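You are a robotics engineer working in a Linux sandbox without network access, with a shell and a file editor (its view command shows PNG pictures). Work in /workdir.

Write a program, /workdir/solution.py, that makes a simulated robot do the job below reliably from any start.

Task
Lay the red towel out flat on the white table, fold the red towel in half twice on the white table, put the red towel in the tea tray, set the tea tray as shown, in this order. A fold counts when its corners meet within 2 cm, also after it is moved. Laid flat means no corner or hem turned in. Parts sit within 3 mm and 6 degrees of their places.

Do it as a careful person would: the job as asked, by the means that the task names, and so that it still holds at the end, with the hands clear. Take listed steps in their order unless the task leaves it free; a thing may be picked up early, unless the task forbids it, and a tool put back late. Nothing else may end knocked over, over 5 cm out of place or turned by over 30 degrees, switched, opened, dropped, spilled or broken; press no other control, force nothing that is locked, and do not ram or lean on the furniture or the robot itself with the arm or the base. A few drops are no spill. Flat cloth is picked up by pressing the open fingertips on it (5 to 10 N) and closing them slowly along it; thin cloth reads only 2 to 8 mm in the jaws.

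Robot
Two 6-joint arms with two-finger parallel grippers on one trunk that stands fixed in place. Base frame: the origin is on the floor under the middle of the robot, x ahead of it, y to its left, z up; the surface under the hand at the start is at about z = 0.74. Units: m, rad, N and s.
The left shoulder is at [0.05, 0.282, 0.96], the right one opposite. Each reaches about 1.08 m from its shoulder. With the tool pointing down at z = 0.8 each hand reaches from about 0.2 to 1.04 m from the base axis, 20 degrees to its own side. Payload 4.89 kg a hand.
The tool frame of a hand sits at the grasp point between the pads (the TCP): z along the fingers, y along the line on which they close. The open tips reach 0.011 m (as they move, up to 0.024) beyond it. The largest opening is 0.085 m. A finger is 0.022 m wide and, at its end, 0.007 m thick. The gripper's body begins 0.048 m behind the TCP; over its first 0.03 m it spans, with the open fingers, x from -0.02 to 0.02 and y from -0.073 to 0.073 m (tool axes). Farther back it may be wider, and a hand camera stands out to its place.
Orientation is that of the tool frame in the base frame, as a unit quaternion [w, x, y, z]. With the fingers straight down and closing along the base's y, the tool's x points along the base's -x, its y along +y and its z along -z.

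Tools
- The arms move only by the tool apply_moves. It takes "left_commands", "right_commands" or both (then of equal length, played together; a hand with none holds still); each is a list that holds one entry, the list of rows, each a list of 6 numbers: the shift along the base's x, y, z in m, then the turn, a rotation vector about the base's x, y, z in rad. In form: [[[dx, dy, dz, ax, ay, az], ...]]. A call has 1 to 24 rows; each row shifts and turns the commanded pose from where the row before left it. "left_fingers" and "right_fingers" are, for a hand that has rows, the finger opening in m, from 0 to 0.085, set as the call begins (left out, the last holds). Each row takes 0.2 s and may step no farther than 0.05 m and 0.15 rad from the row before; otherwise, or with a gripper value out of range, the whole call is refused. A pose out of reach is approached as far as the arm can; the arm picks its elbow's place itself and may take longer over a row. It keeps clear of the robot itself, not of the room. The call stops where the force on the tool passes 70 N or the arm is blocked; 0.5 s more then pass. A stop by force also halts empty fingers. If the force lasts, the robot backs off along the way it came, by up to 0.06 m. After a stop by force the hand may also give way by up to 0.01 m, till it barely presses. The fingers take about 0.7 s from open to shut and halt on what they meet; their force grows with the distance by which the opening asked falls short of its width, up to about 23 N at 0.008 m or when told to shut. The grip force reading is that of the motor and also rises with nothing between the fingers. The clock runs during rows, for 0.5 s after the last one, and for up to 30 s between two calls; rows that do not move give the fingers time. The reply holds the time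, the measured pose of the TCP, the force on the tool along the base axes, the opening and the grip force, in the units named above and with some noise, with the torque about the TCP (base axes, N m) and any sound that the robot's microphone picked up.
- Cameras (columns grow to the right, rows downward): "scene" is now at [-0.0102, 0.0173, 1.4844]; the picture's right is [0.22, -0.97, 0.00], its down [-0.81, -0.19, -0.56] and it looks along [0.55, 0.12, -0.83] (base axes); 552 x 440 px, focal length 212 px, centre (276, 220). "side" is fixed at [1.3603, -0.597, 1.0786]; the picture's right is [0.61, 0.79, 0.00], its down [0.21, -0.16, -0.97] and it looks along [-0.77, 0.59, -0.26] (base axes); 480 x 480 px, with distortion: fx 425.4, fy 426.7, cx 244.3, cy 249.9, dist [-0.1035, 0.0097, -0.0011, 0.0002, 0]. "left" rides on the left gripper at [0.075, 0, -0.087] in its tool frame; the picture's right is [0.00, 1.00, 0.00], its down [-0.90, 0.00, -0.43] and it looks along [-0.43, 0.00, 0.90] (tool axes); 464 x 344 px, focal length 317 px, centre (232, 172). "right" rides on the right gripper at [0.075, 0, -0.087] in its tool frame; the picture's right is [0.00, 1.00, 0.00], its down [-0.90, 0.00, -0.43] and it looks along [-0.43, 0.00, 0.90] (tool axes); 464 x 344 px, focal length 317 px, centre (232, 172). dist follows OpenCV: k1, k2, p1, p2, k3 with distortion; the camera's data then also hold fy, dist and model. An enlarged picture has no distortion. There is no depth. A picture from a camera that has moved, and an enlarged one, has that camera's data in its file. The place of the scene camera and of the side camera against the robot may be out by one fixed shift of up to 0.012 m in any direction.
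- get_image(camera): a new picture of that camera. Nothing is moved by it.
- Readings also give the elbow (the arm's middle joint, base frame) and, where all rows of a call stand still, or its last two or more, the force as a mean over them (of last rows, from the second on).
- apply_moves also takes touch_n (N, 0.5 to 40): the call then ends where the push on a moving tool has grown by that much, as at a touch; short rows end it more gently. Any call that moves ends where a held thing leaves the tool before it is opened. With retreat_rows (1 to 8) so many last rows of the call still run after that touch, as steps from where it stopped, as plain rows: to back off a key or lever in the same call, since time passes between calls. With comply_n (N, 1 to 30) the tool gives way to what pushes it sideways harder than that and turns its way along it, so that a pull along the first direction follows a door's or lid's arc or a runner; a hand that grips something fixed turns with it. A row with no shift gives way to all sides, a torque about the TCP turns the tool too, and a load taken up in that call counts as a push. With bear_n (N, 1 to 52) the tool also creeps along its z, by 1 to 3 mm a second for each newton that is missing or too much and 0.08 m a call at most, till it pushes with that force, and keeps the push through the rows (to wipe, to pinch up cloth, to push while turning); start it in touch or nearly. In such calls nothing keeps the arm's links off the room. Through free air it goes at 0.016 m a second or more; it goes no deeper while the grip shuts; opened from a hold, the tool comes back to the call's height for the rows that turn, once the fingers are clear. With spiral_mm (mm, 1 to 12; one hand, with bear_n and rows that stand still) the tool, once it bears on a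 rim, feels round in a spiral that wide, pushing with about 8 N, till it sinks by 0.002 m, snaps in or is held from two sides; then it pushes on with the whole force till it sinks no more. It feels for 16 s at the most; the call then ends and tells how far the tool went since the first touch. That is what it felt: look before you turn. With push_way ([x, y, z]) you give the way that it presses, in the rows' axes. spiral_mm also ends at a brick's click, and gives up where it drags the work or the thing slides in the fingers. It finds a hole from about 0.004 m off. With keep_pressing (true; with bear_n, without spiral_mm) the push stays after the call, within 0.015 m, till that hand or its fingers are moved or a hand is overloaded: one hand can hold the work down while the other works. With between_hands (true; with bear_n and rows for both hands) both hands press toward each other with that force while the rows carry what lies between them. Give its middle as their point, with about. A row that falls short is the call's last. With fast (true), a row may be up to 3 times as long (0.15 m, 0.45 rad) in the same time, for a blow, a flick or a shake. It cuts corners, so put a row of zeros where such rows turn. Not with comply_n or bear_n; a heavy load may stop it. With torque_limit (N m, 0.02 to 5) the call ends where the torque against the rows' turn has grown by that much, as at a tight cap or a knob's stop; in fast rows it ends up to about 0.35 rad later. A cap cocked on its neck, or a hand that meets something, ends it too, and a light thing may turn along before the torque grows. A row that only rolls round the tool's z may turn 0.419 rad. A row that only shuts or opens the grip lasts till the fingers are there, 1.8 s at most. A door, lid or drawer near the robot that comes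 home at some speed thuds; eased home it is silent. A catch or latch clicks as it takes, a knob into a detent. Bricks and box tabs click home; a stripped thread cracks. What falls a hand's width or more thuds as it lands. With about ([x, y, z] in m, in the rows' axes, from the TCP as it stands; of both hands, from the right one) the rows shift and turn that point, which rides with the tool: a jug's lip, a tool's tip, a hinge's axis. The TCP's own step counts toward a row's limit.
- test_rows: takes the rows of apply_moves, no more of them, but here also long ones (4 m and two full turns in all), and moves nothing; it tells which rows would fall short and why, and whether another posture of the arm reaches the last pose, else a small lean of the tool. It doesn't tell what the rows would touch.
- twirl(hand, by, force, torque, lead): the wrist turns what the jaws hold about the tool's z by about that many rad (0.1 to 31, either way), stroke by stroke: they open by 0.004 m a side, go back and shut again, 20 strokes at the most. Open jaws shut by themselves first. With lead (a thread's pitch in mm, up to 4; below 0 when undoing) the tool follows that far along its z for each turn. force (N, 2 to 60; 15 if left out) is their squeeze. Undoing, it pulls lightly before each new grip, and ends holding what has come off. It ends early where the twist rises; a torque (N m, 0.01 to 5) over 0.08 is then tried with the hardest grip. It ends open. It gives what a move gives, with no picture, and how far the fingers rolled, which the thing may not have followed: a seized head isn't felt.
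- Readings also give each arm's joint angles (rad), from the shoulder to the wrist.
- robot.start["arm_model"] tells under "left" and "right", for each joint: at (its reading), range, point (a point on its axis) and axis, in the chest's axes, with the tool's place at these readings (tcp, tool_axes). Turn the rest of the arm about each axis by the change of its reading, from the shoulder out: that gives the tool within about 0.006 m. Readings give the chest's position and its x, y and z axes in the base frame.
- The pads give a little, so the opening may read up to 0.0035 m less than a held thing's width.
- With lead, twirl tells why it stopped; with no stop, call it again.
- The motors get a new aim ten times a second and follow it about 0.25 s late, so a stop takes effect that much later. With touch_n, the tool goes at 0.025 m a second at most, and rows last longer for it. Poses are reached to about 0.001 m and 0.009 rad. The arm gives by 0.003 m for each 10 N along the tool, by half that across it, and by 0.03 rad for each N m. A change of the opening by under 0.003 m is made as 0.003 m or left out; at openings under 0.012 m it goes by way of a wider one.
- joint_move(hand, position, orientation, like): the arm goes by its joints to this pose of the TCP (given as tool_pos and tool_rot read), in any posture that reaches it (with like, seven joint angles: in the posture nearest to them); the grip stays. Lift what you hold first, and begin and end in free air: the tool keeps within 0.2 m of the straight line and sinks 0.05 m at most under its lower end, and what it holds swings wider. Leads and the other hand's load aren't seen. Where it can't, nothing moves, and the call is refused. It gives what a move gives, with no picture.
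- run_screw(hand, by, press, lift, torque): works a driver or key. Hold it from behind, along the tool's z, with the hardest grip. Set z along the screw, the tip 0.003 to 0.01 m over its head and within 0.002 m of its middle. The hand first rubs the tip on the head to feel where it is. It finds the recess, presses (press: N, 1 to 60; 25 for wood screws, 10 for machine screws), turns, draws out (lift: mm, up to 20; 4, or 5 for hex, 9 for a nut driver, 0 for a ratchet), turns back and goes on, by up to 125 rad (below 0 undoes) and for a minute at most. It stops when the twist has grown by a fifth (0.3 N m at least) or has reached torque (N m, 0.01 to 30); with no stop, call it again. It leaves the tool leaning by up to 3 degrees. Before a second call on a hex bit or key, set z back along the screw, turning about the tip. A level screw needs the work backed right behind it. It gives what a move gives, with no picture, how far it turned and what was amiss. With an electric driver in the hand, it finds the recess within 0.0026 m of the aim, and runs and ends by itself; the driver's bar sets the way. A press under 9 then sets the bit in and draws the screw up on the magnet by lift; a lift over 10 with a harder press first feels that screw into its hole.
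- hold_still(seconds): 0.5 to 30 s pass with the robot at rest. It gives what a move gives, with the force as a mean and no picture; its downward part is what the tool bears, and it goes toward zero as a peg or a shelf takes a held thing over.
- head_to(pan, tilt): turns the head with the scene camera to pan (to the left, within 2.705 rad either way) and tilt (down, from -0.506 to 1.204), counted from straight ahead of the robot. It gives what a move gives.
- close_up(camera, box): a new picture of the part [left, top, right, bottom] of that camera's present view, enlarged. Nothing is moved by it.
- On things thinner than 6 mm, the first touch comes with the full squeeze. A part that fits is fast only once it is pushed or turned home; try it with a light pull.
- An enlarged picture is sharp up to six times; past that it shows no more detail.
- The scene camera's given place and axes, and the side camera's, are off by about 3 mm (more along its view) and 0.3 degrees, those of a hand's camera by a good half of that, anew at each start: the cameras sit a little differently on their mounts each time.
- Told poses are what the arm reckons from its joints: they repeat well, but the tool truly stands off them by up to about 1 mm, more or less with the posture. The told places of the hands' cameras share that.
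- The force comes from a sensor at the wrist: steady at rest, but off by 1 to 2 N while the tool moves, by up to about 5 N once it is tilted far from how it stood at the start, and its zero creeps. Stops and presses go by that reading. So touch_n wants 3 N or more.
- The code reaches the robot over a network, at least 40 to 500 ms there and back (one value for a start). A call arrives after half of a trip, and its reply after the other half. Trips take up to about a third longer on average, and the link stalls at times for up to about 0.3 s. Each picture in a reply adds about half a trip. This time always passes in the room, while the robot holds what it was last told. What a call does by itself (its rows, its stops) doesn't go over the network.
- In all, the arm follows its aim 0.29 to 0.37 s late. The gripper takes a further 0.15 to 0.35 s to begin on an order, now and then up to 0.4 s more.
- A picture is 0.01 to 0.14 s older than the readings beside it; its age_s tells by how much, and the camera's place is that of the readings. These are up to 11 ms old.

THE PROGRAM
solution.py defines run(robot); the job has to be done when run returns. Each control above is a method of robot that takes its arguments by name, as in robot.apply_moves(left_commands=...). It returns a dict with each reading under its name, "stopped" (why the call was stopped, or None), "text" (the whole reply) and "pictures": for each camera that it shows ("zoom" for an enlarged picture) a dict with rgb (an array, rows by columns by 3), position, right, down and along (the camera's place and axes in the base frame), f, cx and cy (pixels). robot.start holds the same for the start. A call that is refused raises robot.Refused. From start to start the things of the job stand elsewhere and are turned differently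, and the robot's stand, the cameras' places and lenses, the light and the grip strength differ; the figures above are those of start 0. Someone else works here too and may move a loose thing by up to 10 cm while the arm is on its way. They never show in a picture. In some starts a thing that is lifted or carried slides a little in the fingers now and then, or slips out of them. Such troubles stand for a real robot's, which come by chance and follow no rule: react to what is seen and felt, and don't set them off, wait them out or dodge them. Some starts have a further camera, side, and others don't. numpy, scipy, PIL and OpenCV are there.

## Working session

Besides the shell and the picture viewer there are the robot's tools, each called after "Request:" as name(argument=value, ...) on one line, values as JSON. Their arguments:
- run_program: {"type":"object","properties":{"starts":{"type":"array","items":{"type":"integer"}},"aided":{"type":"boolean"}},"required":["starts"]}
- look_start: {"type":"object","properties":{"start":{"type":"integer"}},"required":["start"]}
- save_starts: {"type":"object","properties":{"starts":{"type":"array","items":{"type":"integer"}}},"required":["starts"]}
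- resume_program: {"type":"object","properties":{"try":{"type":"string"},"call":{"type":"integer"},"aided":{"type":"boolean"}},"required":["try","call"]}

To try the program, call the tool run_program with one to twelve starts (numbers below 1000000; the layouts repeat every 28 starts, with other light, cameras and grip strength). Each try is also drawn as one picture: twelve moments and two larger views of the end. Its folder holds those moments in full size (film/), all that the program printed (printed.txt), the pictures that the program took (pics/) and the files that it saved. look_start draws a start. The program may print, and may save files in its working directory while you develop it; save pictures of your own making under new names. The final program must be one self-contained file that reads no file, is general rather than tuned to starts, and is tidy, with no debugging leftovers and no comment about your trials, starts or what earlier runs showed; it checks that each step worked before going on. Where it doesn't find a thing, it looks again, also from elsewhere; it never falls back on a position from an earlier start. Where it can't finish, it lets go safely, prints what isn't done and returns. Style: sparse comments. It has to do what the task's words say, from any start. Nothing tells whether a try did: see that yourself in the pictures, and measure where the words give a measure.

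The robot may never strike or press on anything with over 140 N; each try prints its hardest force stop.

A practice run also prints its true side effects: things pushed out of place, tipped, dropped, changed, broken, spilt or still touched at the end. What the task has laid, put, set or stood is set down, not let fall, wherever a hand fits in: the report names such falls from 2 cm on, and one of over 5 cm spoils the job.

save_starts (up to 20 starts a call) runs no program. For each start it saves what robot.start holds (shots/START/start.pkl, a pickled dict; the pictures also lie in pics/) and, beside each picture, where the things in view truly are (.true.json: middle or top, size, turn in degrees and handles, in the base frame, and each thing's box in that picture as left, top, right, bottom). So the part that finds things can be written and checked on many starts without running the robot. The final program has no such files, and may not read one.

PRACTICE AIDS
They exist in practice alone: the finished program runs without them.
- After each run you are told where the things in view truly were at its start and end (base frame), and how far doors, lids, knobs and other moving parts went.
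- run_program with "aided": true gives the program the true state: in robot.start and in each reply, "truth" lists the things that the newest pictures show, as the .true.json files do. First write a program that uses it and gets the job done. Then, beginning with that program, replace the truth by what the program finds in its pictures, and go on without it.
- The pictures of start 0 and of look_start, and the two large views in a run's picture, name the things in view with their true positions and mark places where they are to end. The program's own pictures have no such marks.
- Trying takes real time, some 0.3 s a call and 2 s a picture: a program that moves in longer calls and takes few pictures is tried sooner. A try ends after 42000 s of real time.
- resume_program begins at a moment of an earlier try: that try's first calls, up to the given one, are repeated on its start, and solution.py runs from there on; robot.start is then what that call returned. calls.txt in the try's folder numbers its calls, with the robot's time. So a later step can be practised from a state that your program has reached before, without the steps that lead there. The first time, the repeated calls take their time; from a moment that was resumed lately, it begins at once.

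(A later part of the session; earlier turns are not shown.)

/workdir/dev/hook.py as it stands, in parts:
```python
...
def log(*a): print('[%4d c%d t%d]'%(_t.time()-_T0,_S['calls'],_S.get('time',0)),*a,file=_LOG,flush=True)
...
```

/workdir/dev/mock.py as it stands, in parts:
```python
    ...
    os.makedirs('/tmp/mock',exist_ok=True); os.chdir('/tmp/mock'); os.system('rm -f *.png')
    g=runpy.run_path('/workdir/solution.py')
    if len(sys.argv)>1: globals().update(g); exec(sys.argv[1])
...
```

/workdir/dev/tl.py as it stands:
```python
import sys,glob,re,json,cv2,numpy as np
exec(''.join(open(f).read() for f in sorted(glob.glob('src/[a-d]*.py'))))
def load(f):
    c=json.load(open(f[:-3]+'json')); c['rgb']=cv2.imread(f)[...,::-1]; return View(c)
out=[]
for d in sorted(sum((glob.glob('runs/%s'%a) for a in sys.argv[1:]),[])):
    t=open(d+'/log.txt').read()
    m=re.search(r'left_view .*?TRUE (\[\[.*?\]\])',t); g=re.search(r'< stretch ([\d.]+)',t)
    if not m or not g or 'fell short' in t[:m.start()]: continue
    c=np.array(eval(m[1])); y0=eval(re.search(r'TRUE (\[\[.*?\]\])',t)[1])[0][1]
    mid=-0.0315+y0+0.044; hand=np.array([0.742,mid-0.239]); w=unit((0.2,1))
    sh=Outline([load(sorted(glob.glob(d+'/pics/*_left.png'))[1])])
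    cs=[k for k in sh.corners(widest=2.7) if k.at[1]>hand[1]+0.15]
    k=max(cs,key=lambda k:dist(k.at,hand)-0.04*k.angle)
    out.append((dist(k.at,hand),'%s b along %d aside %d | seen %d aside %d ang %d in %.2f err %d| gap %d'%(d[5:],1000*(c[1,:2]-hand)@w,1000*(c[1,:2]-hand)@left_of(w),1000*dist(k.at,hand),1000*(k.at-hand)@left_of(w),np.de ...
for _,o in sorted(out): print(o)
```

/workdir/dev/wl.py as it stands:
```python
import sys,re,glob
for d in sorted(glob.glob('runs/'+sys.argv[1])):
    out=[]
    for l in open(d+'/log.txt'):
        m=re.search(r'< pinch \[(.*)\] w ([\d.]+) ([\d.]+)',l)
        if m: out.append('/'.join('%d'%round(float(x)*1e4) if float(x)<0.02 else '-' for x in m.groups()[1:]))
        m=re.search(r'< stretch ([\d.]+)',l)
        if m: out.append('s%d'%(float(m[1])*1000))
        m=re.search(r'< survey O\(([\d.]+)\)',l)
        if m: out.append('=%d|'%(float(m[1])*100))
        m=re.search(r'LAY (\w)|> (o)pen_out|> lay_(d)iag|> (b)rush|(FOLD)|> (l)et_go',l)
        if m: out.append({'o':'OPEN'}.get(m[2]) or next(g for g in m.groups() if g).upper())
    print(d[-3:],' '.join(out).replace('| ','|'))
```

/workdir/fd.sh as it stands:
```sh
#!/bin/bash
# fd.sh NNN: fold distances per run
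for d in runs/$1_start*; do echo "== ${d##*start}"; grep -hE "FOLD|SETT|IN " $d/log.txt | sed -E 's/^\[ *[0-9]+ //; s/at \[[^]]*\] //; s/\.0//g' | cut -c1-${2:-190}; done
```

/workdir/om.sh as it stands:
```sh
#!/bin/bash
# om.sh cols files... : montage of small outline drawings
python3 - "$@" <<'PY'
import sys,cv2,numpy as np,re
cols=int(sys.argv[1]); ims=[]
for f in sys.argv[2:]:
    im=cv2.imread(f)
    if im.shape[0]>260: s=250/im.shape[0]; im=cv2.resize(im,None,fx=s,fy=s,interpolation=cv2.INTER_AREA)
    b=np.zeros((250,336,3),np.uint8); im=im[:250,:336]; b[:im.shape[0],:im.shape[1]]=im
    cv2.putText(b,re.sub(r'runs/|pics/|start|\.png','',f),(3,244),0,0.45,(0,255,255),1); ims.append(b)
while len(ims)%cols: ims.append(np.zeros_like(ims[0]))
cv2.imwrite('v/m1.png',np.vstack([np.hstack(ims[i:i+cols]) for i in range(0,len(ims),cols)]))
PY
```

```bash
cd /workdir; python3 dev/wl.py '104*' | cut -c1-900; ./fd.sh 104 150; python3 dev/tl.py '104*'
```

```text
225 =20|=20|OPEN -/23 23/23 D s453 F 23/23 s417 =98|N 23/23 s416 =106|20/27 FOLD FOLD
226 =19|=19|OPEN -/23 21/23 D s433 F 23/23 s424 =95|N 23/27 s423 =105|23/23 FOLD FOLD
227 =19|=19|OPEN -/24 27/24 D s452 F 24/24 s415 =96|N 24/24 s422 =105|24/24 FOLD FOLD
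228 =19|=19|OPEN -/24 31/24 D s440 F 29/24 s416 =94|N 29/24 s416 =104|19/29 FOLD FOLD
229 =19|=19|OPEN -/23 21/23 D s451 F 23/23 s417 =94|B =95|O 23/27 s401 =88|N 21/27 s410 =101|B =102|21/23 FOLD FOLD
230 =20|=20|OPEN -/24 24/24 D s425 F 27/24 s422 =94|O 20/27 s408 =87|N 20/24 s413 =102|B =103|24/24 FOLD =49|OPEN -/27 32/24 D s390 F 24/24 s424 =102|B =102|N 24/24 s413 =105|O 24/27 s414 =91|N 20/24 s422 =102|B =103|24/24 FOLD FOLD
231 =18|=19|OPEN -/24 29/24 D s426 F 29/24 s417 =95|O 29/24 s423 =91|N 24/29 s414 =98|O 33/29 s410 =88|N 24/29 s417 =103|20/29 FOLD =52|OPEN -/48 =43|O 33/64 s388 =31|OPEN -/35 35/29 D s396 F 59/24 s423 =54|O 0/24 24/24 s341 =51|OPEN -/24 29/24 D s451 F 24/24 s394 =93|B =94|N 29/24 s406 =102|B B =74|O 24/33 s422 =90|B =91|N 24/24 s403 =96|B B =96|O 20/29 s402 =87|N 29/29 s423 =102|B =101|24/29 FOLD =49|OPEN -/73 =42|O 20/48 s370 =39|OPEN -/20 29/20 D s452 F 29/20 s386 =86|B =89|O 24/24 s404 =85|B B =89|O 29/29 s400 =84|B =85|N 24/24 s408 =95|B =97|O 44/33
232 =20|=20|OPEN -/23 31/23 D s442 O 59/23 s425 =61|O 101/27 s424 =84|N 20/23 s416 =102|B =103|23/23 FOLD FOLD
234 =20|=20|OPEN -/23 27/23 D s452 F 23/23 s413 =98|N 23/23 s422 =106|B =106|23/23 FOLD FOLD
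235 =19|=19|OPEN -/26 32/26 D s443 F 29/26 s423 =95|N 19/26 s422 =105|19/29 FOLD FOLD
236 =19|=19|OPEN -/24 19/24 D s435 F 24/24 s423 =94|N 24/29 s412 =103|B =99|19/24 FOLD =50|OPEN -/36 40/29 D s392 F 32/29 s423 =43|O 24/29 s405 =86|B =86|N 24/24 s411 =101|29/24 FOLD FOLD
237 =20|=20|OPEN -/25 21/25 D s452 F 32/25 s389 =92|N 29/29 s416 =107|25/25 FOLD FOLD
== 225
c80 t192] FOLD1 sides [157, 459, 154, 456] dents [1, 3, 4, 1] top 0.752 D 451 459 3 7 456 454 (888,190,2) (886,193,1) (887,-266,1) (887,-261,7)
c100 t239] FOLD2 sides [153, 226, 162, 226] dents [2, 0, 2, 1] top 0.755 D 5 8 2 3 6 7 (893,-25,2) (892,-23,1) (892,-29,7) (891,-30,4)
c133 t311] IN sides [226, 153, 230, 154] dents [1, 0, 3, 7] top 0.758 D 2 5 3 2 4 4 (286,-58,6) (289,-59,5) (287,-58,10) (286,-59,8)
== 226
c91 t225] FOLD1 sides [156, 459, 156, 452] dents [2, 4, 9, 2] top 0.76 D 445 459 4 23 456 448 (883,147,3) (885,150,1) (888,-309,1) (881,-298,20)
c111 t272] FOLD2 sides [151, 225, 164, 227] dents [2, 1, 1, 3] top 0.755 D 5 12 4 10 11 7 (894,-72,3) (897,-69,1) (899,-72,13) (897,-76,4)
c144 t343] IN sides [228, 149, 227, 165] dents [7, 3, 2, 4] top 0.759 D 8 9 4 6 10 4 (294,-110,6) (296,-106,5) (293,-101,12) (295,-102,6)
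== 227
c80 t209] FOLD1 sides [155, 457, 158, 452] dents [2, 5, 3, 2] top 0.751 D 453 459 3 3 456 456 (888,193,2) (887,196,1) (886,-263,1) (885,-260,3)
c100 t262] FOLD2 sides [155, 224, 160, 226] dents [6, 1, 1, 1] top 0.755 D 2 6 4 2 4 5 (894,-21,2) (893,-17,1) (895,-21,6) (894,-22,4)
c133 t343] IN sides [227, 149, 226, 168] dents [8, 2, 2, 3] top 0.758 D 7 13 3 3 11 10 (292,-61,6) (294,-63,5) (292,-51,11) (292,-54,9)
== 228
c80 t184] FOLD1 sides [153, 458, 157, 456] dents [1, 4, 4, 1] top 0.756 D 444 458 3 18 455 447 (886,192,3) (886,195,1) (886,-263,1) (883,-252,16)
c107 t243] FOLD2 sides [154, 224, 158, 223] dents [5, 2, 2, 1] top 0.758 D 15 17 2 14 14 17 (893,-25,3) (893,-23,1) (891,-33,15) (882,-36,4)
c140 t313] IN sides [222, 154, 224, 149] dents [2, 0, 6, 6] top 0.759 D 2 7 6 6 8 6 (289,-60,5) (295,-58,5) (292,-57,12) (290,-61,7)
== 229
c123 t278] FOLD1 sides [152, 452, 151, 454] dents [4, 3, 4, 5] top 0.756 D 454 451 11 3 455 450 (883,196,5) (882,192,16) (887,-259,3) (884,-258,2)
c150 t337] FOLD2 sides [153, 226, 152, 226] dents [1, 1, 3, 1] top 0.756 D 4 4 4 5 4 5 (891,-22,4) (895,-23,6) (893,-19,7) (890,-23,8)
c168 t380] SETTLED sides [152, 232, 156, 226] dents [0, 1, 2, 2] top 0.753 D 8 2 9 5 10 5 (895,-82,4) (891,-73,4) (892,-72,6) (889,-77,7)
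c201 t448] IN sides [225, 151, 230, 152] dents [1, 1, 0, 2] top 0.76 D 15 4 13 5 13 3 (310,-54,8) (299,-62,7) (297,-59,9) (299,-64,10)
== 230
c124 t299] FOLD1 sides [153, 456, 149, 456] dents [1, 4, 13, 7] top 0.762 D 456 439 28 3 458 437 (875,142,1) (875,123,22) (888,-316,2) (885,-314,1)
c281 t668] FOLD1 sides [151, 457, 149, 454] dents [1, 3, 4, 6] top 0.756 D 458 452 14 2 458 452 (877,143,2) (885,137,12) (888,-315,3) (886,-315,1)
c301 t716] FOLD2 sides [156, 225, 146, 226] dents [5, 1, 2, 9] top 0.773 D 11 8 13 2 8 8 (890,-72,3) (899,-77,11) (892,-79,7) (892,-81,9)
c319 t759] SETTLED sides [152, 241, 164, 219] dents [1, 15, 12, 8] top 0.774 D 23 16 20 41 33 30 (901,-131,4) (884,-126,15) (871,-118,9) (894,-153,6)
c352 t829] IN sides [219, 156, 240, 163] dents [4, 4, 14, 14] top 0.78 D 9 11 18 31 28 21 (301,-99,8) (290,-112,15) (283,-121,12) (309,-103,11)
== 231
c138 t349] FOLD1 sides [155, 460, 154, 456] dents [1, 1, 9, 12] top 0.758 D 454 459 5 9 461 452 (882,198,2) (887,196,1) (886,-263,1) (889,-256,6)
c456 t1174] FOLD1 sides [155, 458, 151, 456] dents [1, 1, 15, 4] top 0.757 D 437 459 9 23 459 437 (886,-260,10) (887,-260,1) (878,199,1) (871,177,3)
== 232
c110 t267] FOLD1 sides [157, 459, 151, 455] dents [1, 3, 6, 1] top 0.753 D 458 456 6 4 461 453 (886,200,1) (888,195,5) (887,-261,4) (886,-258,1)
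c137 t330] FOLD2 sides [157, 232, 152, 225] dents [1, 2, 3, 1] top 0.765 D 8 6 5 6 3 7 (895,-20,1) (898,-25,2) (897,-19,3) (898,-22,9)
c155 t377] SETTLED sides [156, 234, 155, 232] dents [0, 1, 2, 1] top 0.761 D 16 6 19 9 18 10 (890,-85,1) (879,-69,1) (885,-67,1) (885,-72,9)
c188 t448] IN sides [231, 154, 231, 159] dents [4, 0, 1, 2] top 0.766 D 12 9 12 7 12 10 (307,-53,5) (298,-62,5) (295,-53,5) (297,-54,12)
== 234
c90 t221] FOLD1 sides [155, 456, 154, 451] dents [2, 3, 6, 1] top 0.754 D 448 459 3 15 456 451 (888,195,2) (886,198,1) (886,-261,1) (886,-253,14)
c110 t271] FOLD2 sides [149, 225, 163, 225] dents [3, 2, 2, 3] top 0.755 D 4 7 3 4 5 7 (893,-28,2) (891,-25,1) (892,-29,7) (892,-32,4)
c128 t318] SETTLED sides [156, 228, 170, 230] dents [6, 2, 5, 8] top 0.76 D 8 16 4 8 15 10 (891,-72,2) (889,-76,1) (903,-80,8) (899,-76,2)
c161 t393] IN sides [228, 152, 228, 154] dents [1, 1, 3, 3] top 0.776 D 6 13 7 2 7 12 (299,-56,6) (305,-60,5) (297,-50,10) (299,-50,8)
== 235
c80 t208] FOLD1 sides [156, 458, 155, 455] dents [2, 4, 5, 2] top 0.752 D 451 455 2 5 456 450 (887,194,3) (886,193,1) (886,-262,1) (886,-257,3)
c100 t262] FOLD2 sides [151, 226, 162, 225] dents [4, 1, 3, 2] top 0.755 D 2 5 2 3 3 3 (893,-28,3) (893,-29,1) (894,-27,6) (893,-30,4)
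c133 t341] IN sides [227, 152, 230, 153] dents [6, 3, 6, 4] top 0.758 D 4 9 5 5 8 8 (295,-60,6) (300,-59,5) (295,-52,9) (293,-57,9)
== 236
c91 t235] FOLD1 sides [153, 460, 154, 443] dents [6, 3, 12, 6] top 0.76 D 450 458 17 20 462 446 (873,147,3) (890,143,1) (885,-315,1) (885,-303,17)
c210 t574] FOLD1 sides [151, 456, 148, 449] dents [5, 4, 7, 6] top 0.76 D 459 450 19 1 459 450 (874,150,1) (881,141,17) (887,-309,2) (886,-309,1)
c237 t643] FOLD2 sides [153, 225, 141, 225] dents [3, 2, 4, 2] top 0.778 D 6 10 11 3 4 10 (889,-71,1) (897,-78,4) (889,-72,5) (888,-74,7)
c255 t692] SETTLED sides [151, 230, 151, 225] dents [2, 2, 4, 2] top 0.752 D 9 3 11 5 9 5 (894,-133,1) (888,-124,4) (891,-125,5) (888,-129,7)
c281 t756] IN sides [225, 149, 229, 152] dents [1, 2, 1, 1] top 0.758 D 10 3 8 4 10 3 (305,-107,5) (297,-109,7) (295,-107,9) (297,-111,10)
== 237
c80 t174] FOLD1 sides [157, 458, 152, 453] dents [1, 5, 8, 2] top 0.756 D 447 457 16 1 447 457 (884,189,12) (877,199,1) (885,-258,1) (886,-258,2)
c100 t221] FOLD2 sides [160, 226, 158, 224] dents [3, 2, 6, 0] top 0.774 D 2 12 10 3 4 10 (894,-32,3) (886,-25,1) (893,-33,7) (894,-31,5)
c133 t291] IN sides [227, 156, 233, 160] dents [7, 2, 6, 3] top 0.759 D 2 4 6 4 6 7 (286,-58,7) (292,-56,5) (290,-54,9) (286,-56,9)
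104_start230 b along 272 aside 25 | seen 284 aside 77 ang 100 in 0.23 err 51| gap 425
104_start229 b along 277 aside 44 | seen 300 aside 52 ang 92 in 0.26 err 20| gap 451
104_start226 b along 287 aside -91 | seen 302 aside -92 ang 92 in -0.76 err 1| gap 433
104_start232 b along 301 aside 39 | seen 316 aside 102 ang 93 in 0.51 err 62| gap 442
104_start231 b along 320 aside -76 | seen 331 aside -78 ang 89 in -0.26 err 2| gap 426
104_start236 b along 351 aside -38 | seen 350 aside -34 ang 94 in 0.14 err 5| gap 435
104_start234 b along 352 aside 52 | seen 354 aside 51 ang 91 in 0.65 err 1| gap 452
104_start235 b along 357 aside 20 | seen 357 aside 20 ang 93 in 0.49 err 1| gap 443
104_start228 b along 355 aside 35 | seen 359 aside 35 ang 93 in 0.51 err 1| gap 440
104_start227 b along 358 aside 51 | seen 363 aside 51 ang 90 in 0.45 err 0| gap 452
104_start237 b along 363 aside 46 | seen 365 aside 45 ang 91 in 0.67 err 1| gap 452
104_start225 b along 363 aside 32 | seen 365 aside 31 ang 94 in 0.59 err 2| gap 453
```

```bash
cd /workdir && for s in 230 236; do echo == $s; grep -E "ST |LAY|brush|open_out|FOLD" runs/104_start$s/log.txt | sed -E 's/^\[ *[0-9]+ //' | cut -c1-210; done;  echo == 231; grep -E "ST |LAY|brush|open_out|FOLD" runs/104_start231/log.txt | sed -E 's/^\[ *[0-9]+ //' | cut -c1-210 | head -34
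```

```text
== 230
c4 t4] > open_out O(0.201)
c41 t113] LAY far
c58 t153] ST [269, 448, 298, 450] [1, 5, 5, 26] in [0, 3, 0, 18] z [1, 7, 1, 4] d [280, 422, 277, 423] b
c58 t153] LAY over
c76 t195] ST [270, 450, 246, 455] [5, 1, 16, 5] in [0, 0, 17, 2] z [1, 2, 7, 6] d [237, 421, 216, 445] G
c76 t195] LAY near
c99 t244] ST [317, 450, 313, 455] [1, 3, 18, 4] in [0, 0, 9, 2] z [1, 1, 18, 8] d [313, 431, 292, 454] G
c99 t244] > brush O(1.057) 2
c109 t264] ST [316, 452, 314, 454] [1, 1, 12, 2] in [0, 0, 5, 2] z [1, 1, 19, 8] d [312, 441, 301, 454] G
c124 t299] FOLD1 at [0.742, -0.314] sides [153.0, 456.0, 149.0, 456.0] dents [1.0, 4.0, 13.0, 7.0] top 0.762 D 456 439 28 3 458 437 (875,142,1) (875,123,22) (888,-316,2) (885,-314,1)
c126 t304] > open_out O(0.499)
c164 t420] LAY far
c182 t460] ST [313, 454, 302, 446] [1, 5, 3, 9] in [0, 0, 0, 1] z [1, 2, 1, 1] d [308, 453, 295, 439] b
c182 t460] > brush O(1.025) 3
c192 t480] ST [312, 453, 303, 447] [1, 6, 4, 2] in [0, 0, 0, 1] z [1, 2, 1, 1] d [308, 453, 297, 448] FLAT
c192 t480] LAY near
c215 t527] ST [313, 452, 315, 458] [3, 32, 1, 2] in [0, 30, 0, 1] z [1, 1, 1, 1] d [266, 418, 311, 456] G
c215 t527] LAY over
c233 t567] ST [275, 454, 256, 457] [3, 3, 3, 3] in [0, 1, 12, 1] z [2, 3, 3, 5] d [243, 443, 230, 451] G
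c233 t567] LAY near
c256 t612] ST [316, 452, 312, 456] [0, 2, 8, 2] in [0, 0, 5, 1] z [1, 1, 13, 1] d [315, 444, 302, 456] G
c256 t612] > brush O(1.061) 2
c266 t633] ST [315, 455, 313, 454] [1, 1, 3, 2] in [0, 0, 3, 1] z [1, 1, 12, 1] d [314, 450, 307, 456] FLAT
c281 t668] FOLD1 at [0.742, -0.314] sides [151.0, 457.0, 149.0, 454.0] dents [1.0, 3.0, 4.0, 6.0] top 0.756 D 458 452 14 2 458 452 (877,143,2) (885,137,12) (888,-315,3) (886,-315,1)
c301 t716] FOLD2 at [0.742, -0.301] sides [156.0, 225.0, 146.0, 226.0] dents [5.0, 1.0, 2.0, 9.0] top 0.773 D 11 8 13 2 8 8 (890,-72,3) (899,-77,11) (892,-79,7) (892,-81,9)
== 236
c4 t5] > open_out O(0.196)
c26 t69] LAY far
c43 t114] ST [262, 448, 297, 444] [4, 3, 4, 5] in [0, 10, 0, 0] z [1, 1, 1, 1] d [260, 420, 304, 454] G
c43 t114] LAY near
c66 t169] ST [316, 450, 307, 453] [3, 15, 1, 3] in [1, 3, 0, 0] z [1, 22, 1, 1] d [301, 437, 313, 456] G
c66 t169] > brush O(1.042) 1
c76 t192] ST [306, 442, 305, 448] [1, 2, 2, 3] in [1, 0, 0, 0] z [1, 14, 1, 1] d [305, 442, 311, 452] FLAT
c91 t235] FOLD1 at [0.735, -0.304] sides [153.0, 460.0, 154.0, 443.0] dents [6.0, 3.0, 12.0, 6.0] top 0.76 D 450 458 17 20 462 446 (873,147,3) (890,143,1) (885,-315,1) (885,-303,17)
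c93 t241] > open_out O(0.506)
c130 t362] LAY far
c144 t403] LAY over
c162 t452] ST [285, 446, 227, 452] [4, 3, 4, 8] in [0, 0, 36, 0] z [1, 2, 3, 15] d [252, 426, 150, 451] b
c162 t452] > brush O(0.850) 3
c172 t475] ST [285, 446, 227, 452] [4, 3, 5, 6] in [1, 0, 36, 0] z [1, 2, 3, 11] d [252, 426, 154, 453] G
c172 t475] LAY near
c195 t530] ST [313, 446, 312, 457] [2, 3, 2, 2] in [1, 0, 0, 0] z [1, 1, 11, 8] d [315, 447, 310, 456] FLAT
c210 t574] FOLD1 at [0.739, -0.307] sides [151.0, 456.0, 148.0, 449.0] dents [5.0, 4.0, 7.0, 6.0] top 0.76 D 459 450 19 1 459 450 (874,150,1) (881,141,17) (887,-309,2) (886,-309,1)
c237 t643] FOLD2 at [0.741, -0.296] sides [153.0, 225.0, 141.0, 225.0] dents [3.0, 2.0, 4.0, 2.0] top 0.778 D 6 10 11 3 4 10 (889,-71,1) (897,-78,4) (889,-72,5) (888,-74,7)
== 231
c4 t5] > open_out O(0.191)
c26 t70] LAY far
c43 t113] ST [268, 452, 313, 452] [6, 5, 9, 9] in [1, 0, 1, 0] z [1, 7, 1, 2] d [281, 426, 304, 453] b
c43 t113] LAY over
c61 t157] ST [279, 451, 274, 458] [7, 3, 2, 3] in [0, 1, 0, 0] z [1, 3, 6, 7] d [252, 457, 245, 447] G
c61 t157] LAY near
c83 t208] ST [317, 456, 301, 454] [3, 2, 2, 7] in [0, 0, 1, 1] z [1, 1, 1, 14] d [316, 456, 304, 448] G
c83 t208] LAY over
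c101 t255] ST [272, 451, 255, 457] [3, 3, 4, 3] in [2, 6, 3, 0] z [1, 3, 16, 1] d [238, 446, 208, 456] G
c101 t255] LAY near
c123 t307] ST [316, 454, 315, 458] [3, 2, 3, 2] in [1, 0, 1, 0] z [1, 3, 1, 1] d [316, 452, 311, 459] FLAT
c138 t349] FOLD1 at [0.731, -0.261] sides [155.0, 460.0, 154.0, 456.0] dents [1.0, 1.0, 9.0, 12.0] top 0.758 D 454 459 5 9 461 452 (882,198,2) (887,196,1) (886,-263,1) (889,-256,6)
c140 t355] > open_out O(0.521)
c151 t386] LAY over
c166 t426] > open_out O(0.312)
c203 t540] LAY far
c217 t574] LAY over
c242 t650] > open_out O(0.517)
c265 t718] LAY far
c282 t762] ST [309, 457, 246, 454] [9, 9, 2, 1] in [2, 1, 26, 0] z [12, 6, 17, 1] d [300, 412, 244, 446] b
c282 t762] > brush O(0.944) 0
c292 t783] ST [304, 442, 285, 448] [7, 8, 10, 3] in [3, 1, 23, 0] z [12, 5, 6, 1] d [293, 413, 260, 443] G
c292 t783] LAY near
c314 t836] ST [309, 447, 317, 454] [9, 3, 25, 2] in [4, 1, 20, 0] z [12, 7, 1, 1] d [296, 423, 279, 446] b
c314 t836] > brush O(1.046) 0
c319 t849] > brush O(1.046) 2
c326 t864] LAY over
c344 t910] ST [282, 453, 267, 446] [7, 2, 4, 20] in [0, 3, 2, 10] z [1, 11, 4, 13] d [251, 450, 203, 425] b
c344 t910] > brush O(0.917) 3
c354 t931] ST [280, 452, 270, 452] [5, 1, 3, 12] in [0, 3, 2, 4] z [1, 11, 4, 22] d [251, 450, 220, 439] b
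c354 t931] LAY near
c376 t982] ST [292, 459, 321, 441] [6, 5, 8, 16] in [1, 0, 0, 6] z [1, 1, 1, 22] d [283, 456, 291, 432] b
c376 t982] > brush O(1.026) 2
c381 t995] > brush O(1.026) 3
```

```bash
cd /workdir && ls -t dev | xargs; grep -ln "iron\|bear_n=[234][0-9]\|hold_still" dev/*.py | xargs; grep -l "iron\|bear_n=[234][0-9]\|hold_still" runs/*/solution.py | sed 's/runs\///; s/\/solution.py//' | xargs; df -h /workdir | tail -1
```

```text
x.py src_101 sh.py tl.py op2.py op.py src_096 f1.py p.py src_088 src_082 src_078 src_075 src_074 src_062 hook.py hk.py wl.py sv.py hem.py lv.py un2.py un.py r17.py sub.py shk3.py shk2.pkl shk2.py shk.pkl shk.py cs.py r16.py r11.py r15.py off.py r14.py r13.py olist.py r12.py tea4.py tea6.py r10.py tea5.py r8.py tea3.py tea2.py r9.py tea1.py tea0.py clear.py r7.py sidecrop.py e_fold_old.txt r5.py r6.py r3.py r4.py r2.py zc.py r1.py t.py crop.py mock.py ld.py e14.py e13.py e11.py e12.py e9.py e10.py e8.py e6.py e7.py e5.py lib0.py e4.py reach.py e3.py ov.py e2.py kin.py e1.py
dev/e1.py dev/e2.py dev/mock.py dev/r6.py
005_start0 006_start0 047_start109 048_start109 050_start109 075_start144 075_start145 075_start146 075_start147 076_start144 077_start144 078_start148 078_start150 078_start151 078_start152 078_start153 078_start154 078_start155 078_start156 079_start150 079_start152 079_start154 079_start157 080_start150 081_start160 081_start161 081_start162 081_start163 081_start164 081_start165 081_start166 081_start167 082_start168 082_start169 082_start170 082_start171 083_start168 084_start168 085_start168 086_start168
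/dev/vda        252G  4.0G   78G   5% /
```

```bash
cd /workdir && cat dev/r6.py; for r in 047_start109 048_start109 050_start109; do tail -12 runs/$r/log.txt | cut -c1-200; done; for r in 076_start144 077_start144 083_start168 084_start168 085_start168 086_start168; do echo == $r; grep -n "iron\|bear_n=[234][0-9]\|hold_still" runs/$r/solution.py | head -4;  tail -12 runs/$r/log.txt | grep -v "survey\|inspect" | cut -c1-170; done
```

```text
def run(robot):
    arms=Arms(robot); t=Folder(arms); t.mid=-0.039; t.edge=-0.281
    def Z(n,y,x=0.965):
        zoom(t,[x,y,0.748],34,n); log(n,_towel()['own_corners'])
    arms.travel({'left':t.park()},0.9)
    Z('before',-0.05,0.99)
    for y,wait in ((-0.12,0),(0.04,60)):
        p=t.touch_pose('right',np.array([0.981,y]),X); log(_f(p))
        arms.travel({'right':shifted(p,z=0.06)},0.84,fingers=0.048)
        t.pinch({'right':p},0.048,8); Z('pinched',y,0.98)
        for _ in range(wait//30): arms.call('hold_still',seconds=30)
        arms.move({'right':shifted(p,z=0.003)},0.05)
        for part in (0.0,0.6,1.0): arms.grip(['right'],part*0.052,3,bear_n=6)
        arms.shift(['right'],z=0.08); Z('open%d'%wait,y,0.98)
    sp={'left':eased('left',pose((0.975,0.13),CLOTH_Z+0.001)),'right':eased('right',pose((0.975,-0.19),CLOTH_Z+0.001))}
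    arms.travel({h:shifted(p,z=0.03) for h,p in sp.items()},0.84,fingers=0.0); arms.move(sp,0.08)
    arms.grip(HANDS,0.0,3,bear_n=4)
    arms.play({h:[[0,0.005*SIDE[h],0,0,0,0]]*4 for h in HANDS},bear_n=4); log(_f(arms.force('left')),_f(arms.force('right')))
    arms.shift(HANDS,z=0.1); Z('end0',-0.12,0.98); Z('end60',0.04,0.98)
[ 887 c3 t177] start [[0.993, 0.186, 0.748], [0.679, 0.191, 0.741], [0.68, -0.266, 0.741], [0.964, -0.252, 0.741]] 0.0851
[ 887 c3 t177] [0.931, -0.225, 0.742, 0.978, -0.0, -0.0]
[ 890 c4 t182] > pinch {r:[0.931, -0.225, 0.742, 0.978, -0.0, -0.0]} 0.04 8
[ 947 c8 t195] < pinch [right] w 0.0851 0.0019 
[ 955 c10 t195] pinched [[0.993, 0.183, 0.748], [0.681, 0.176, 0.741], [0.695, -0.278, 0.741], [0.964, -0.248, 0.741]] 0.0019
[ 972 c13 t198] up5 [[0.994, 0.181, 0.747], [0.681, 0.176, 0.741], [0.695, -0.279, 0.741], [0.932, -0.227, 0.744]] 0.0019
[ 988 c16 t200] up9 [[0.999, 0.169, 0.747], [0.685, 0.16, 0.741], [0.715, -0.298, 0.741], [0.935, -0.229, 0.785]] 0.0019
[1056 c19 t213] wait [[0.999, 0.169, 0.747], [0.685, 0.16, 0.741], [0.715, -0.298, 0.741], [0.935, -0.229, 0.785]] 0.0019
[1085 c23 t218] land [[1.007, 0.145, 0.748], [0.696, 0.115, 0.741], [0.758, -0.31, 0.695], [0.959, -0.242, 0.746]] 0.0019
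[1102 c26 t221] land2 [[1.007, 0.145, 0.748], [0.696, 0.115, 0.741], [0.752, -0.308, 0.694], [0.968, -0.247, 0.743]] 0.0019
[1122 c29 t224] land3 [[1.007, 0.145, 0.748], [0.696, 0.115, 0.741], [0.749, -0.304, 0.693], [0.964, -0.24, 0.741]] 0.0019
[1164 c35 t233] open [[1.007, 0.141, 0.748], [0.699, 0.1, 0.741], [0.764, -0.294, 0.677], [0.978, -0.248, 0.741]] 0.0452
[  58 c6 t193] < pinch [right] w 0.0851 0.0027 
[  65 c8 t193] pinched [[0.994, 0.181, 0.748], [0.682, 0.173, 0.741], [0.697, -0.282, 0.741], [0.943, -0.242, 0.741]] 0.0027
[  80 c11 t196] down [[0.994, 0.181, 0.748], [0.682, 0.173, 0.741], [0.697, -0.282, 0.741], [0.946, -0.245, 0.741]] 0.0027
[ 121 c17 t206] open [[0.994, 0.181, 0.748], [0.682, 0.173, 0.741], [0.697, -0.282, 0.741], [0.963, -0.256, 0.741]] 0.0452
[ 142 c19 t213] [-4.9, -0.5, 28.8]
[ 173 c22 t220] [-6.1, -0.1, 30.2]
[ 182 c25 t221] pressed [[0.994, 0.181, 0.748], [0.682, 0.173, 0.741], [0.697, -0.282, 0.741], [0.97, -0.257, 0.741]] 0
[ 210 c28 t232] [-7.6, -1.3, 29.8]
[ 219 c31 t234] leftpressed [[0.997, 0.18, 0.745], [0.682, 0.173, 0.741], [0.697, -0.282, 0.741], [0.97, -0.257, 0.741]] 0
[ 219 c31 t234] > pinch {r:[0.935, -0.228, 0.742, 0.978, -0.0, -0.0]} 0.04 8
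[ 287 c35 t248] < pinch [right] w 0.0000 0.0019 
[ 306 c38 t249] up8 [[1.002, 0.168, 0.746], [0.688, 0.155, 0.741], [0.721, -0.301, 0.738], [0.921, -0.227, 0.776]] 0.0019
[  10 c4 t183] > pinch {r:[0.981, -0.12, 0.742, 0.0, 0.25, 0.0]} 0.048 8
[  67 c8 t195] < pinch [right] w 0.0851 0.0027 
[  75 c10 t195] pinched [[1.007, 0.169, 0.748], [0.693, 0.186, 0.741], [0.689, -0.269, 0.741], [0.972, -0.239, 0.741]]
[ 124 c17 t206] open0 [[1.007, 0.169, 0.747], [0.693, 0.186, 0.741], [0.687, -0.268, 0.741], [0.965, -0.25, 0.741]]
[ 124 c17 t206] [0.981, 0.04, 0.742, 0.0, 0.462, 0.217]
[ 126 c18 t209] > pinch {r:[0.981, 0.04, 0.742, 0.0, 0.462, 0.217]} 0.048 8
[ 162 c22 t218] < pinch [right] w 0.0851 0.0019 
[ 169 c24 t218] pinched [[1.006, 0.166, 0.747], [0.693, 0.187, 0.741], [0.698, -0.264, 0.741], [0.977, -0.238, 0.741]]
[ 534 c33 t290] open60 [[1.006, 0.167, 0.748], [0.693, 0.187, 0.741], [0.698, -0.265, 0.741], [0.977, -0.238, 0.741]]
[ 559 c37 t300] [-0.6, -2.4, 3.2] [0.0, 1.9, 4.9]
[ 567 c40 t302] end0 [[1.002, 0.189, 0.746], [0.692, 0.186, 0.741], [0.694, -0.266, 0.741], [0.976, -0.253, 0.741]]
[ 569 c42 t302] end60 [[1.002, 0.189, 0.746], [0.692, 0.186, 0.741], [0.694, -0.266, 0.741], [0.976, -0.253, 0.741]]
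== 076_start144
701:    def iron(self, shape, k):
748:                    self.iron(shape, k)
1448:for _n in ('open_out','let_go','fetch','iron','draw_out'): _wrap(Towel,_n)
[ 210 c2 t64] [0.981, 0.154, 1.012, -1.571, 0.479, 0.184] [0.982, -0.251, 1.02, 0.783, 0.342, 0.056] [-0.9, -1.7, -0.1] [-1.3, 2.0, -0.4] 2.2 , -2.269] chest position: [-
[ 212 c3 t64] k0         w 0.0028 0.0028 (991,63,21) (978,210,212) (953,-88,89) (983,-277,252) top 1.038
[ 222 c4 t66] [0.953, 0.15, 0.969, -1.572, 0.335, 0.195] [0.954, -0.252, 0.978, 0.787, 0.18, 0.025] [0.2, -1.9, -0.5] [-0.4, 1.5, -0.1] 1.9  [3.665, -2.269] chest positio
[ 225 c5 t66] k4         w 0.0028 0.0028 (977,65,1) (946,209,169) (897,-92,52) (950,-281,212) top 0.994
[ 234 c6 t69] [0.86, 0.151, 0.904, -1.569, 0.003, 0.201] [0.86, -0.252, 0.913, 0.788, 0.003, -0.003] [0.3, -2.2, -0.9] [-0.6, 1.6, -0.8] 2.9  [3.665, -2.269] chest positi
[ 237 c7 t69] k8         w 0.0028 0.0028 (977,66,1) (848,209,103) (832,-90,1) (854,-282,151) top 0.93
[ 247 c8 t72] [0.792, 0.151, 0.84, -1.569, 0.003, 0.201] [0.792, -0.253, 0.85, 0.788, 0.003, -0.003] [0.2, -2.0, 0.2] [-0.1, 1.5, -0.3] 2.0 , -2.269] chest position: [-0.
[ 251 c9 t72] k12        w 0.0028 0.0028 (977,66,1) (783,207,38) (830,-90,2) (785,-283,87) top 0.866
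[ 261 c10 t74] [0.741, 0.151, 0.77, -1.569, 0.003, 0.201] [0.742, -0.252, 0.78, 0.788, 0.003, -0.003] [0.4, -2.2, -0.3] [-0.2, 1.9, -0.4] 2.5  [3.665, -2.269] chest posit
[ 264 c11 t74] k16        w 0.0028 0.0028 (977,66,1) (775,215,1) (830,-90,1) (732,-279,14) top 0.796
[ 270 c12 t76] [0.73, 0.15, 0.752, -1.569, 0.003, 0.201] [0.73, -0.252, 0.762, 0.788, 0.003, -0.003] [0.9, -2.0, -0.1] [0.0, 1.6, -0.3] 2.7  [3.665, -2.269] chest positio
[ 273 c13 t76] k20        w 0.0028 0.0028 (980,69,1) (775,215,1) (830,-88,1) (727,-278,3) top 0.778
== 077_start144
701:    def iron(self, shape, k):
748:                    self.iron(shape, k)
1448:for _n in ('open_out','let_go','fetch','iron','draw_out'): _wrap(Towel,_n)
[  46 c1 t66] [0.5, -1.9, -0.2] [0.0, 1.6, 0.0]
[  48 c2 t66] laid       w 0.0028 0.0028 (989,78,1) (781,214,1) (791,-105,1) (727,-276,2) top 0.778
[  59 c3 t69] [0.6, -1.5, -0.4] [0.1, 1.4, -0.1]
[  61 c4 t69] open       w 0.0504 0.0028 (990,78,1) (790,219,1) (800,-97,1) (727,-276,2) top 0.776
[  77 c6 t73] < left_view O(0.216)  TRUE [[0.816, -0.172, 0.763], [0.741, -0.255, 0.758], [0.564, -0.209, 0.749], [0.73, -0.278, 0.742]] sides [111, 183, 179, 138] top 0.
[  82 c7 t73] view       w 0.0851 0.0028 (816,-172,23) (741,-255,18) (564,-209,9) (730,-278,2) top 0.81
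== 083_start168
713:    def iron(self, shape, k):
761:                    self.iron(shape, k)
1475:for _n in ('open_out','fetch','iron','draw_out'): _wrap(Towel,_n)
1581:def iron2(t,shape,k,lift,press=True):
== 084_start168
713:    def iron(self, shape, k):
761:                    self.iron(shape, k)
1475:for _n in ('open_out','fetch','iron','draw_out'): _wrap(Towel,_n)
1581:def iron2(t,shape,k,lift,press=True):
[  26 c16 t504] sweep      w 0.0000 0.0000 (993,197,1) (681,193,1) (680,-262,1) (983,-247,16) top 0.756
[  31 c17 t506]   F [-0.9, 0.3, 0.1] [-0.9, 1.1, 4.4] 0.7434
[  31 c18 t506] zm b1 (993,197,1) (681,193,1) (680,-262,1) (994,-257,10)
[  32 c19 t506] sweep      w 0.0000 0.0000 (993,197,1) (681,193,1) (680,-262,1) (994,-257,10) top 0.75
[  36 c20 t507]   F [-0.2, 1.0, 0.8] [-0.5, 0.6, 4.3] 0.7433
[  36 c21 t507] zm b2 (995,192,1) (684,192,1) (687,-264,1) (1002,-266,8)
[  37 c22 t507] sweep      w 0.0000 0.0000 (995,192,1) (684,192,1) (687,-264,1) (1002,-266,8) top 0.748
[  45 c25 t510] zm c (1001,182,1) (691,178,1) (700,-277,1) (998,-256,20)
[  53 c30 t519] ST [309, 446, 310, 450] [3, 3, 1, 2] in [0, 7, 0, 1] z [1, 20, 1, 1] d [299, 438, 310, 455] FLAT
[  54 c31 t519] end        w 0.0851 0.0848 (1001,182,1) (691,178,1) (700,-277,1) (998,-256,20) top 0.76
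== 085_start168
713:    def iron(self, shape, k):
761:                    self.iron(shape, k)
1475:for _n in ('open_out','fetch','iron','draw_out'): _wrap(Towel,_n)
1591:    if rows: arms.call('hold_still',seconds=rows)
== 086_start168
713:    def iron(self, shape, k):
761:                    self.iron(shape, k)
1475:for _n in ('open_out','fetch','iron','draw_out'): _wrap(Towel,_n)
1591:    if rows: arms.call('hold_still',seconds=rows)
[  51 c14 t508] pressed    w 0.0000 0.0000 (994,194,1) (683,192,1) (685,-264,1) (1001,-264,6) top 0.746
[  51 c14 t508] [-0.9, 0.1, 5.2]
[  56 c16 t509] after 5 0  w 0.0000 0.0000 (997,190,1) (685,191,1) (690,-264,1) (986,-249,19) top 0.759
[  57 c17 t509] zm c (997,190,1) (685,191,1) (690,-264,1) (986,-249,19)
[  76 c21 t515] pressed    w 0.0000 0.0000 (997,190,1) (685,191,1) (687,-264,1) (999,-264,7) top 0.749
[  76 c21 t515] [-1.1, 0.3, 4.8]
[ 148 c24 t537] after 5 20 w 0.0000 0.0000 (997,189,1) (686,191,1) (690,-265,1) (998,-264,54) top 0.794
[ 149 c25 t537] zm c (997,189,1) (686,191,1) (690,-265,1) (998,-264,54)
[ 171 c29 t543] pressed    w 0.0000 0.0000 (998,188,1) (686,191,1) (689,-265,1) (1001,-264,7) top 0.748
[ 171 c29 t543] [-5.9, -0.2, 22.3]
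[ 176 c31 t545] after 25 0 w 0.0000 0.0000 (997,188,1) (686,191,1) (689,-265,1) (999,-264,42) top 0.782
[ 177 c32 t545] zm c (997,188,1) (686,191,1) (689,-265,1) (999,-264,42)
```

```bash
cd /workdir && cat > dev/st.py <<'E'
import sys,re,glob
for d in sorted(sum((glob.glob('runs/%s'%a) for a in sys.argv[1:]),[])):
    try: L=open(d+'/log.txt').read().split('\n')
    except: continue
    out=[]
    for l in L:
        m=re.search(r'\] (FOLD1|FOLD2|SETTLED|IN) at .*sides (\[.*?\]) dents (\[.*?\]) top ([\d.]+) D ([\d ]+) \(',l)
        if m:
            D=list(map(int,m[5].split()))
            if m[1]=='FOLD1': s=sorted(D)[:2]; out.append('| F1 %d'%max(s))
            else: out.append('%s %d(t%d,d%d)'%({'FOLD2':'F2','SETTLED':'S','IN':'IN'}[m[1]],max(D),round(float(m[4])*1000-740),max(eval(m[3]))))
    if out and ('S ' in ' '.join(out) or len(sys.argv)<3): print(d[5:],' '.join(out))
E
python3 dev/st.py '08*' '09*' '10*'
```

```text
088_start189 | F1 9 F2 8(t16,d5) S 11(t13,d7) IN 14(t21,d3)
088_start190 | F1 49 | F1 17 F2 11(t15,d3) S 11(t12,d4) IN 7(t20,d2)
088_start191 | F1 19 F2 13(t27,d2) S 15(t15,d4) IN 17(t19,d9)
088_start192 | F1 7 F2 7(t16,d4) S 10(t20,d6) IN 11(t22,d10)
088_start194 | F1 33 | F1 26 F2 19(t19,d3) S 11(t17,d4)
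096_start199 | F1 30 | F1 45 | F1 22 F2 24(t34,d7) S 16(t29,d4) IN 16(t26,d6)
096_start204 | F1 28 F2 30(t27,d1) S 15(t13,d5) IN 18(t20,d6)
096_start206 | F1 15 F2 13(t17,d5) S 13(t16,d6) IN 13(t20,d9)
099_start212 | F1 39 F2 39(t37,d6) S 24(t25,d7) IN 23(t27,d7)
099_start216 | F1 17 F2 11(t17,d8) S 11(t14,d6) IN 11(t20,d7)
099_start219 | F1 5 F2 10(t16,d7) S 12(t14,d5) IN 10(t18,d11)
099_start220 | F1 20 F2 21(t27,d2) S 24(t17,d5) IN 24(t18,d11)
101_start199 | F1 11 F2 10(t15,d4) S 13(t13,d6)
101_start217 | F1 14 F2 10(t14,d7) S 21(t21,d9) S 19(t14,d9)
101_start224 | F1 5 F2 5(t14,d4) S 10(t13,d5)
104_start229 | F1 11 F2 5(t16,d3) S 10(t13,d2) IN 15(t20,d2)
104_start230 | F1 28 | F1 14 F2 13(t33,d9) S 41(t34,d15) IN 31(t40,d14)
104_start232 | F1 6 F2 8(t25,d3) S 19(t21,d2) IN 12(t26,d4)
104_start234 | F1 15 F2 7(t15,d3) S 16(t20,d8) IN 13(t36,d3)
104_start236 | F1 20 | F1 19 F2 11(t38,d4) S 11(t12,d4) IN 10(t18,d2)
```

```bash
cd /workdir && head -32 runs/104_start230/log.txt | sed -E 's/^\[ *[0-9]+ //' | cut -c1-220; ls runs/104_start230/pics | head -14 | xargs; ./om.sh 6 $(ls runs/104_start230/pics/*_left.png | sed -n 2,7p) $(ls runs/104_start226/pics/*_left.png | sed -n 2,7p) $(ls runs/104_start232/pics/*_left.png | sed -n 2,7p)
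```

```text
c2 t2] < survey O(0.202)  TRUE [[0.955, -0.094, 0.741], [1.036, -0.099, 0.741], [0.87, -0.072, 0.755], [0.772, -0.155, 0.743]] sides [81, 168, 128, 192] top 0.814 open 0.17
c4 t4] < survey O(0.201)  TRUE [[0.955, -0.094, 0.741], [1.036, -0.099, 0.741], [0.87, -0.072, 0.755], [0.772, -0.155, 0.743]] sides [81, 168, 128, 192] top 0.814 open 0.17
c4 t4] > open_out O(0.201)
c6 t8] > pinch {r:[0.794, -0.126, 0.742, -0.05, -0.0, 0.0]} 0.042 8
c10 t19] < pinch [right] w 0.0852 0.0024 
c10 t19] > draw_out
c14 t32] < left_view O(0.334)  TRUE [[0.818, -0.088, 0.741], [0.77, -0.048, 0.743], [0.792, -0.324, 0.754], [0.769, -0.345, 0.987]] sides [62, 277, 235, 359] top 1.014 open 0.24
c19 t49] < left_view O(0.353)  TRUE [[0.839, -0.112, 0.752], [0.751, 0.0, 0.743], [0.727, -0.355, 0.751], [0.744, -0.357, 0.983]] sides [142, 355, 232, 349] top 1.015 open 0.27
c24 t65] < left_view O(0.302)  TRUE [[0.762, -0.121, 0.742], [0.822, 0.024, 0.741], [0.717, -0.338, 0.749], [0.713, -0.337, 0.981]] sides [156, 377, 232, 325] top 1.014 open 0.22
c29 t81] < left_view O(0.429)  TRUE [[0.776, -0.145, 0.741], [0.739, -0.022, 0.752], [0.721, -0.337, 0.749], [0.726, -0.352, 0.981]] sides [128, 315, 232, 320] top 1.013 open 0.3
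c29 t81] < draw_out O(0.429)  
c31 t84] > pinch {l:[0.769, -0.049, 0.742, -1.013, -0.0, 0.0]} 0.048 8
c35 t96] < pinch [left] w 0.0024 0.0024 
c35 t96] > lay_diagonal -1 -0.7854
c37 t104] < stretch 0.4255 w 0.0024 0.0024 
c39 t111] < lay_diagonal [[0.73, 0.099], True]  
c41 t113] < left_view O(0.482)  TRUE [[0.874, 0.054, 0.741], [0.714, 0.136, 0.755], [0.923, -0.219, 0.745], [0.741, -0.35, 0.742]] sides [180, 412, 224, 425] top 0.783 open 0.47
c41 t113] < best_hem {l:C(0.872,0.055 in-2.67 a92 s-1), r:C(0.731,-0.357 in1.57 a0 s1)}  
c41 t113] LAY far
c43 t116] > pinch {l:[0.837, 0.047, 0.742, -1.881, 0.0, 0.0]} 0.042 8
c47 t128] < pinch [left] w 0.0027 0.0024 
c49 t134] < stretch 0.4226 w 0.0027 0.0024 
c55 t149] < survey O(0.949)  TRUE [[1.029, 0.144, 0.741], [0.753, 0.119, 0.744], [0.739, -0.304, 0.741], [1.018, -0.278, 0.747]] sides [277, 423, 280, 422] top 0.768 open 0.89
c58 t153] < inspect O(0.947)  TRUE [[1.029, 0.144, 0.741], [0.753, 0.119, 0.744], [0.739, -0.304, 0.741], [1.018, -0.278, 0.747]] sides [277, 423, 280, 422] top 0.768 open 0.89
c58 t153] ST [269, 448, 298, 450] [1, 5, 5, 26] in [0, 3, 0, 18] z [1, 7, 1, 4] d [280, 422, 277, 423] b
c58 t153] < best_hem {l:C(0.757,0.149 in-1.14 a133 s1), r:C(0.741,-0.304 in0.90 a93 s-1)}  
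c58 t153] LAY over
c61 t157] > pinch {l:[0.78, 0.12, 0.742, -1.957, 0.094, 0.232], r:[0.769, -0.281, 0.742, 1.663, 0.0, -0.0]} 0.042 8
c65 t170] < pinch [left, right] w 0.0020 0.0027 
c67 t176] < stretch 0.4081 w 0.0020 0.0027 
c73 t190] < survey O(0.876)  TRUE [[0.771, 0.171, 0.746], [0.982, 0.124, 0.747], [0.973, -0.297, 0.742], [0.737, -0.273, 0.741]] sides [216, 421, 237, 445] top 0.767 open 0.81
c76 t195] < inspect O(0.864)  TRUE [[0.771, 0.171, 0.746], [0.982, 0.124, 0.747], [0.973, -0.297, 0.742], [0.737, -0.273, 0.741]] sides [216, 421, 237, 445] top 0.767 open 0.81
000_left.json 000_left.png 000_right.json 000_right.png 000_scene.json 000_scene.png 000_side.json 000_side.png 002_right.json 002_right.png 004_right.json 004_right.png 007_right.json 007_right.png
```

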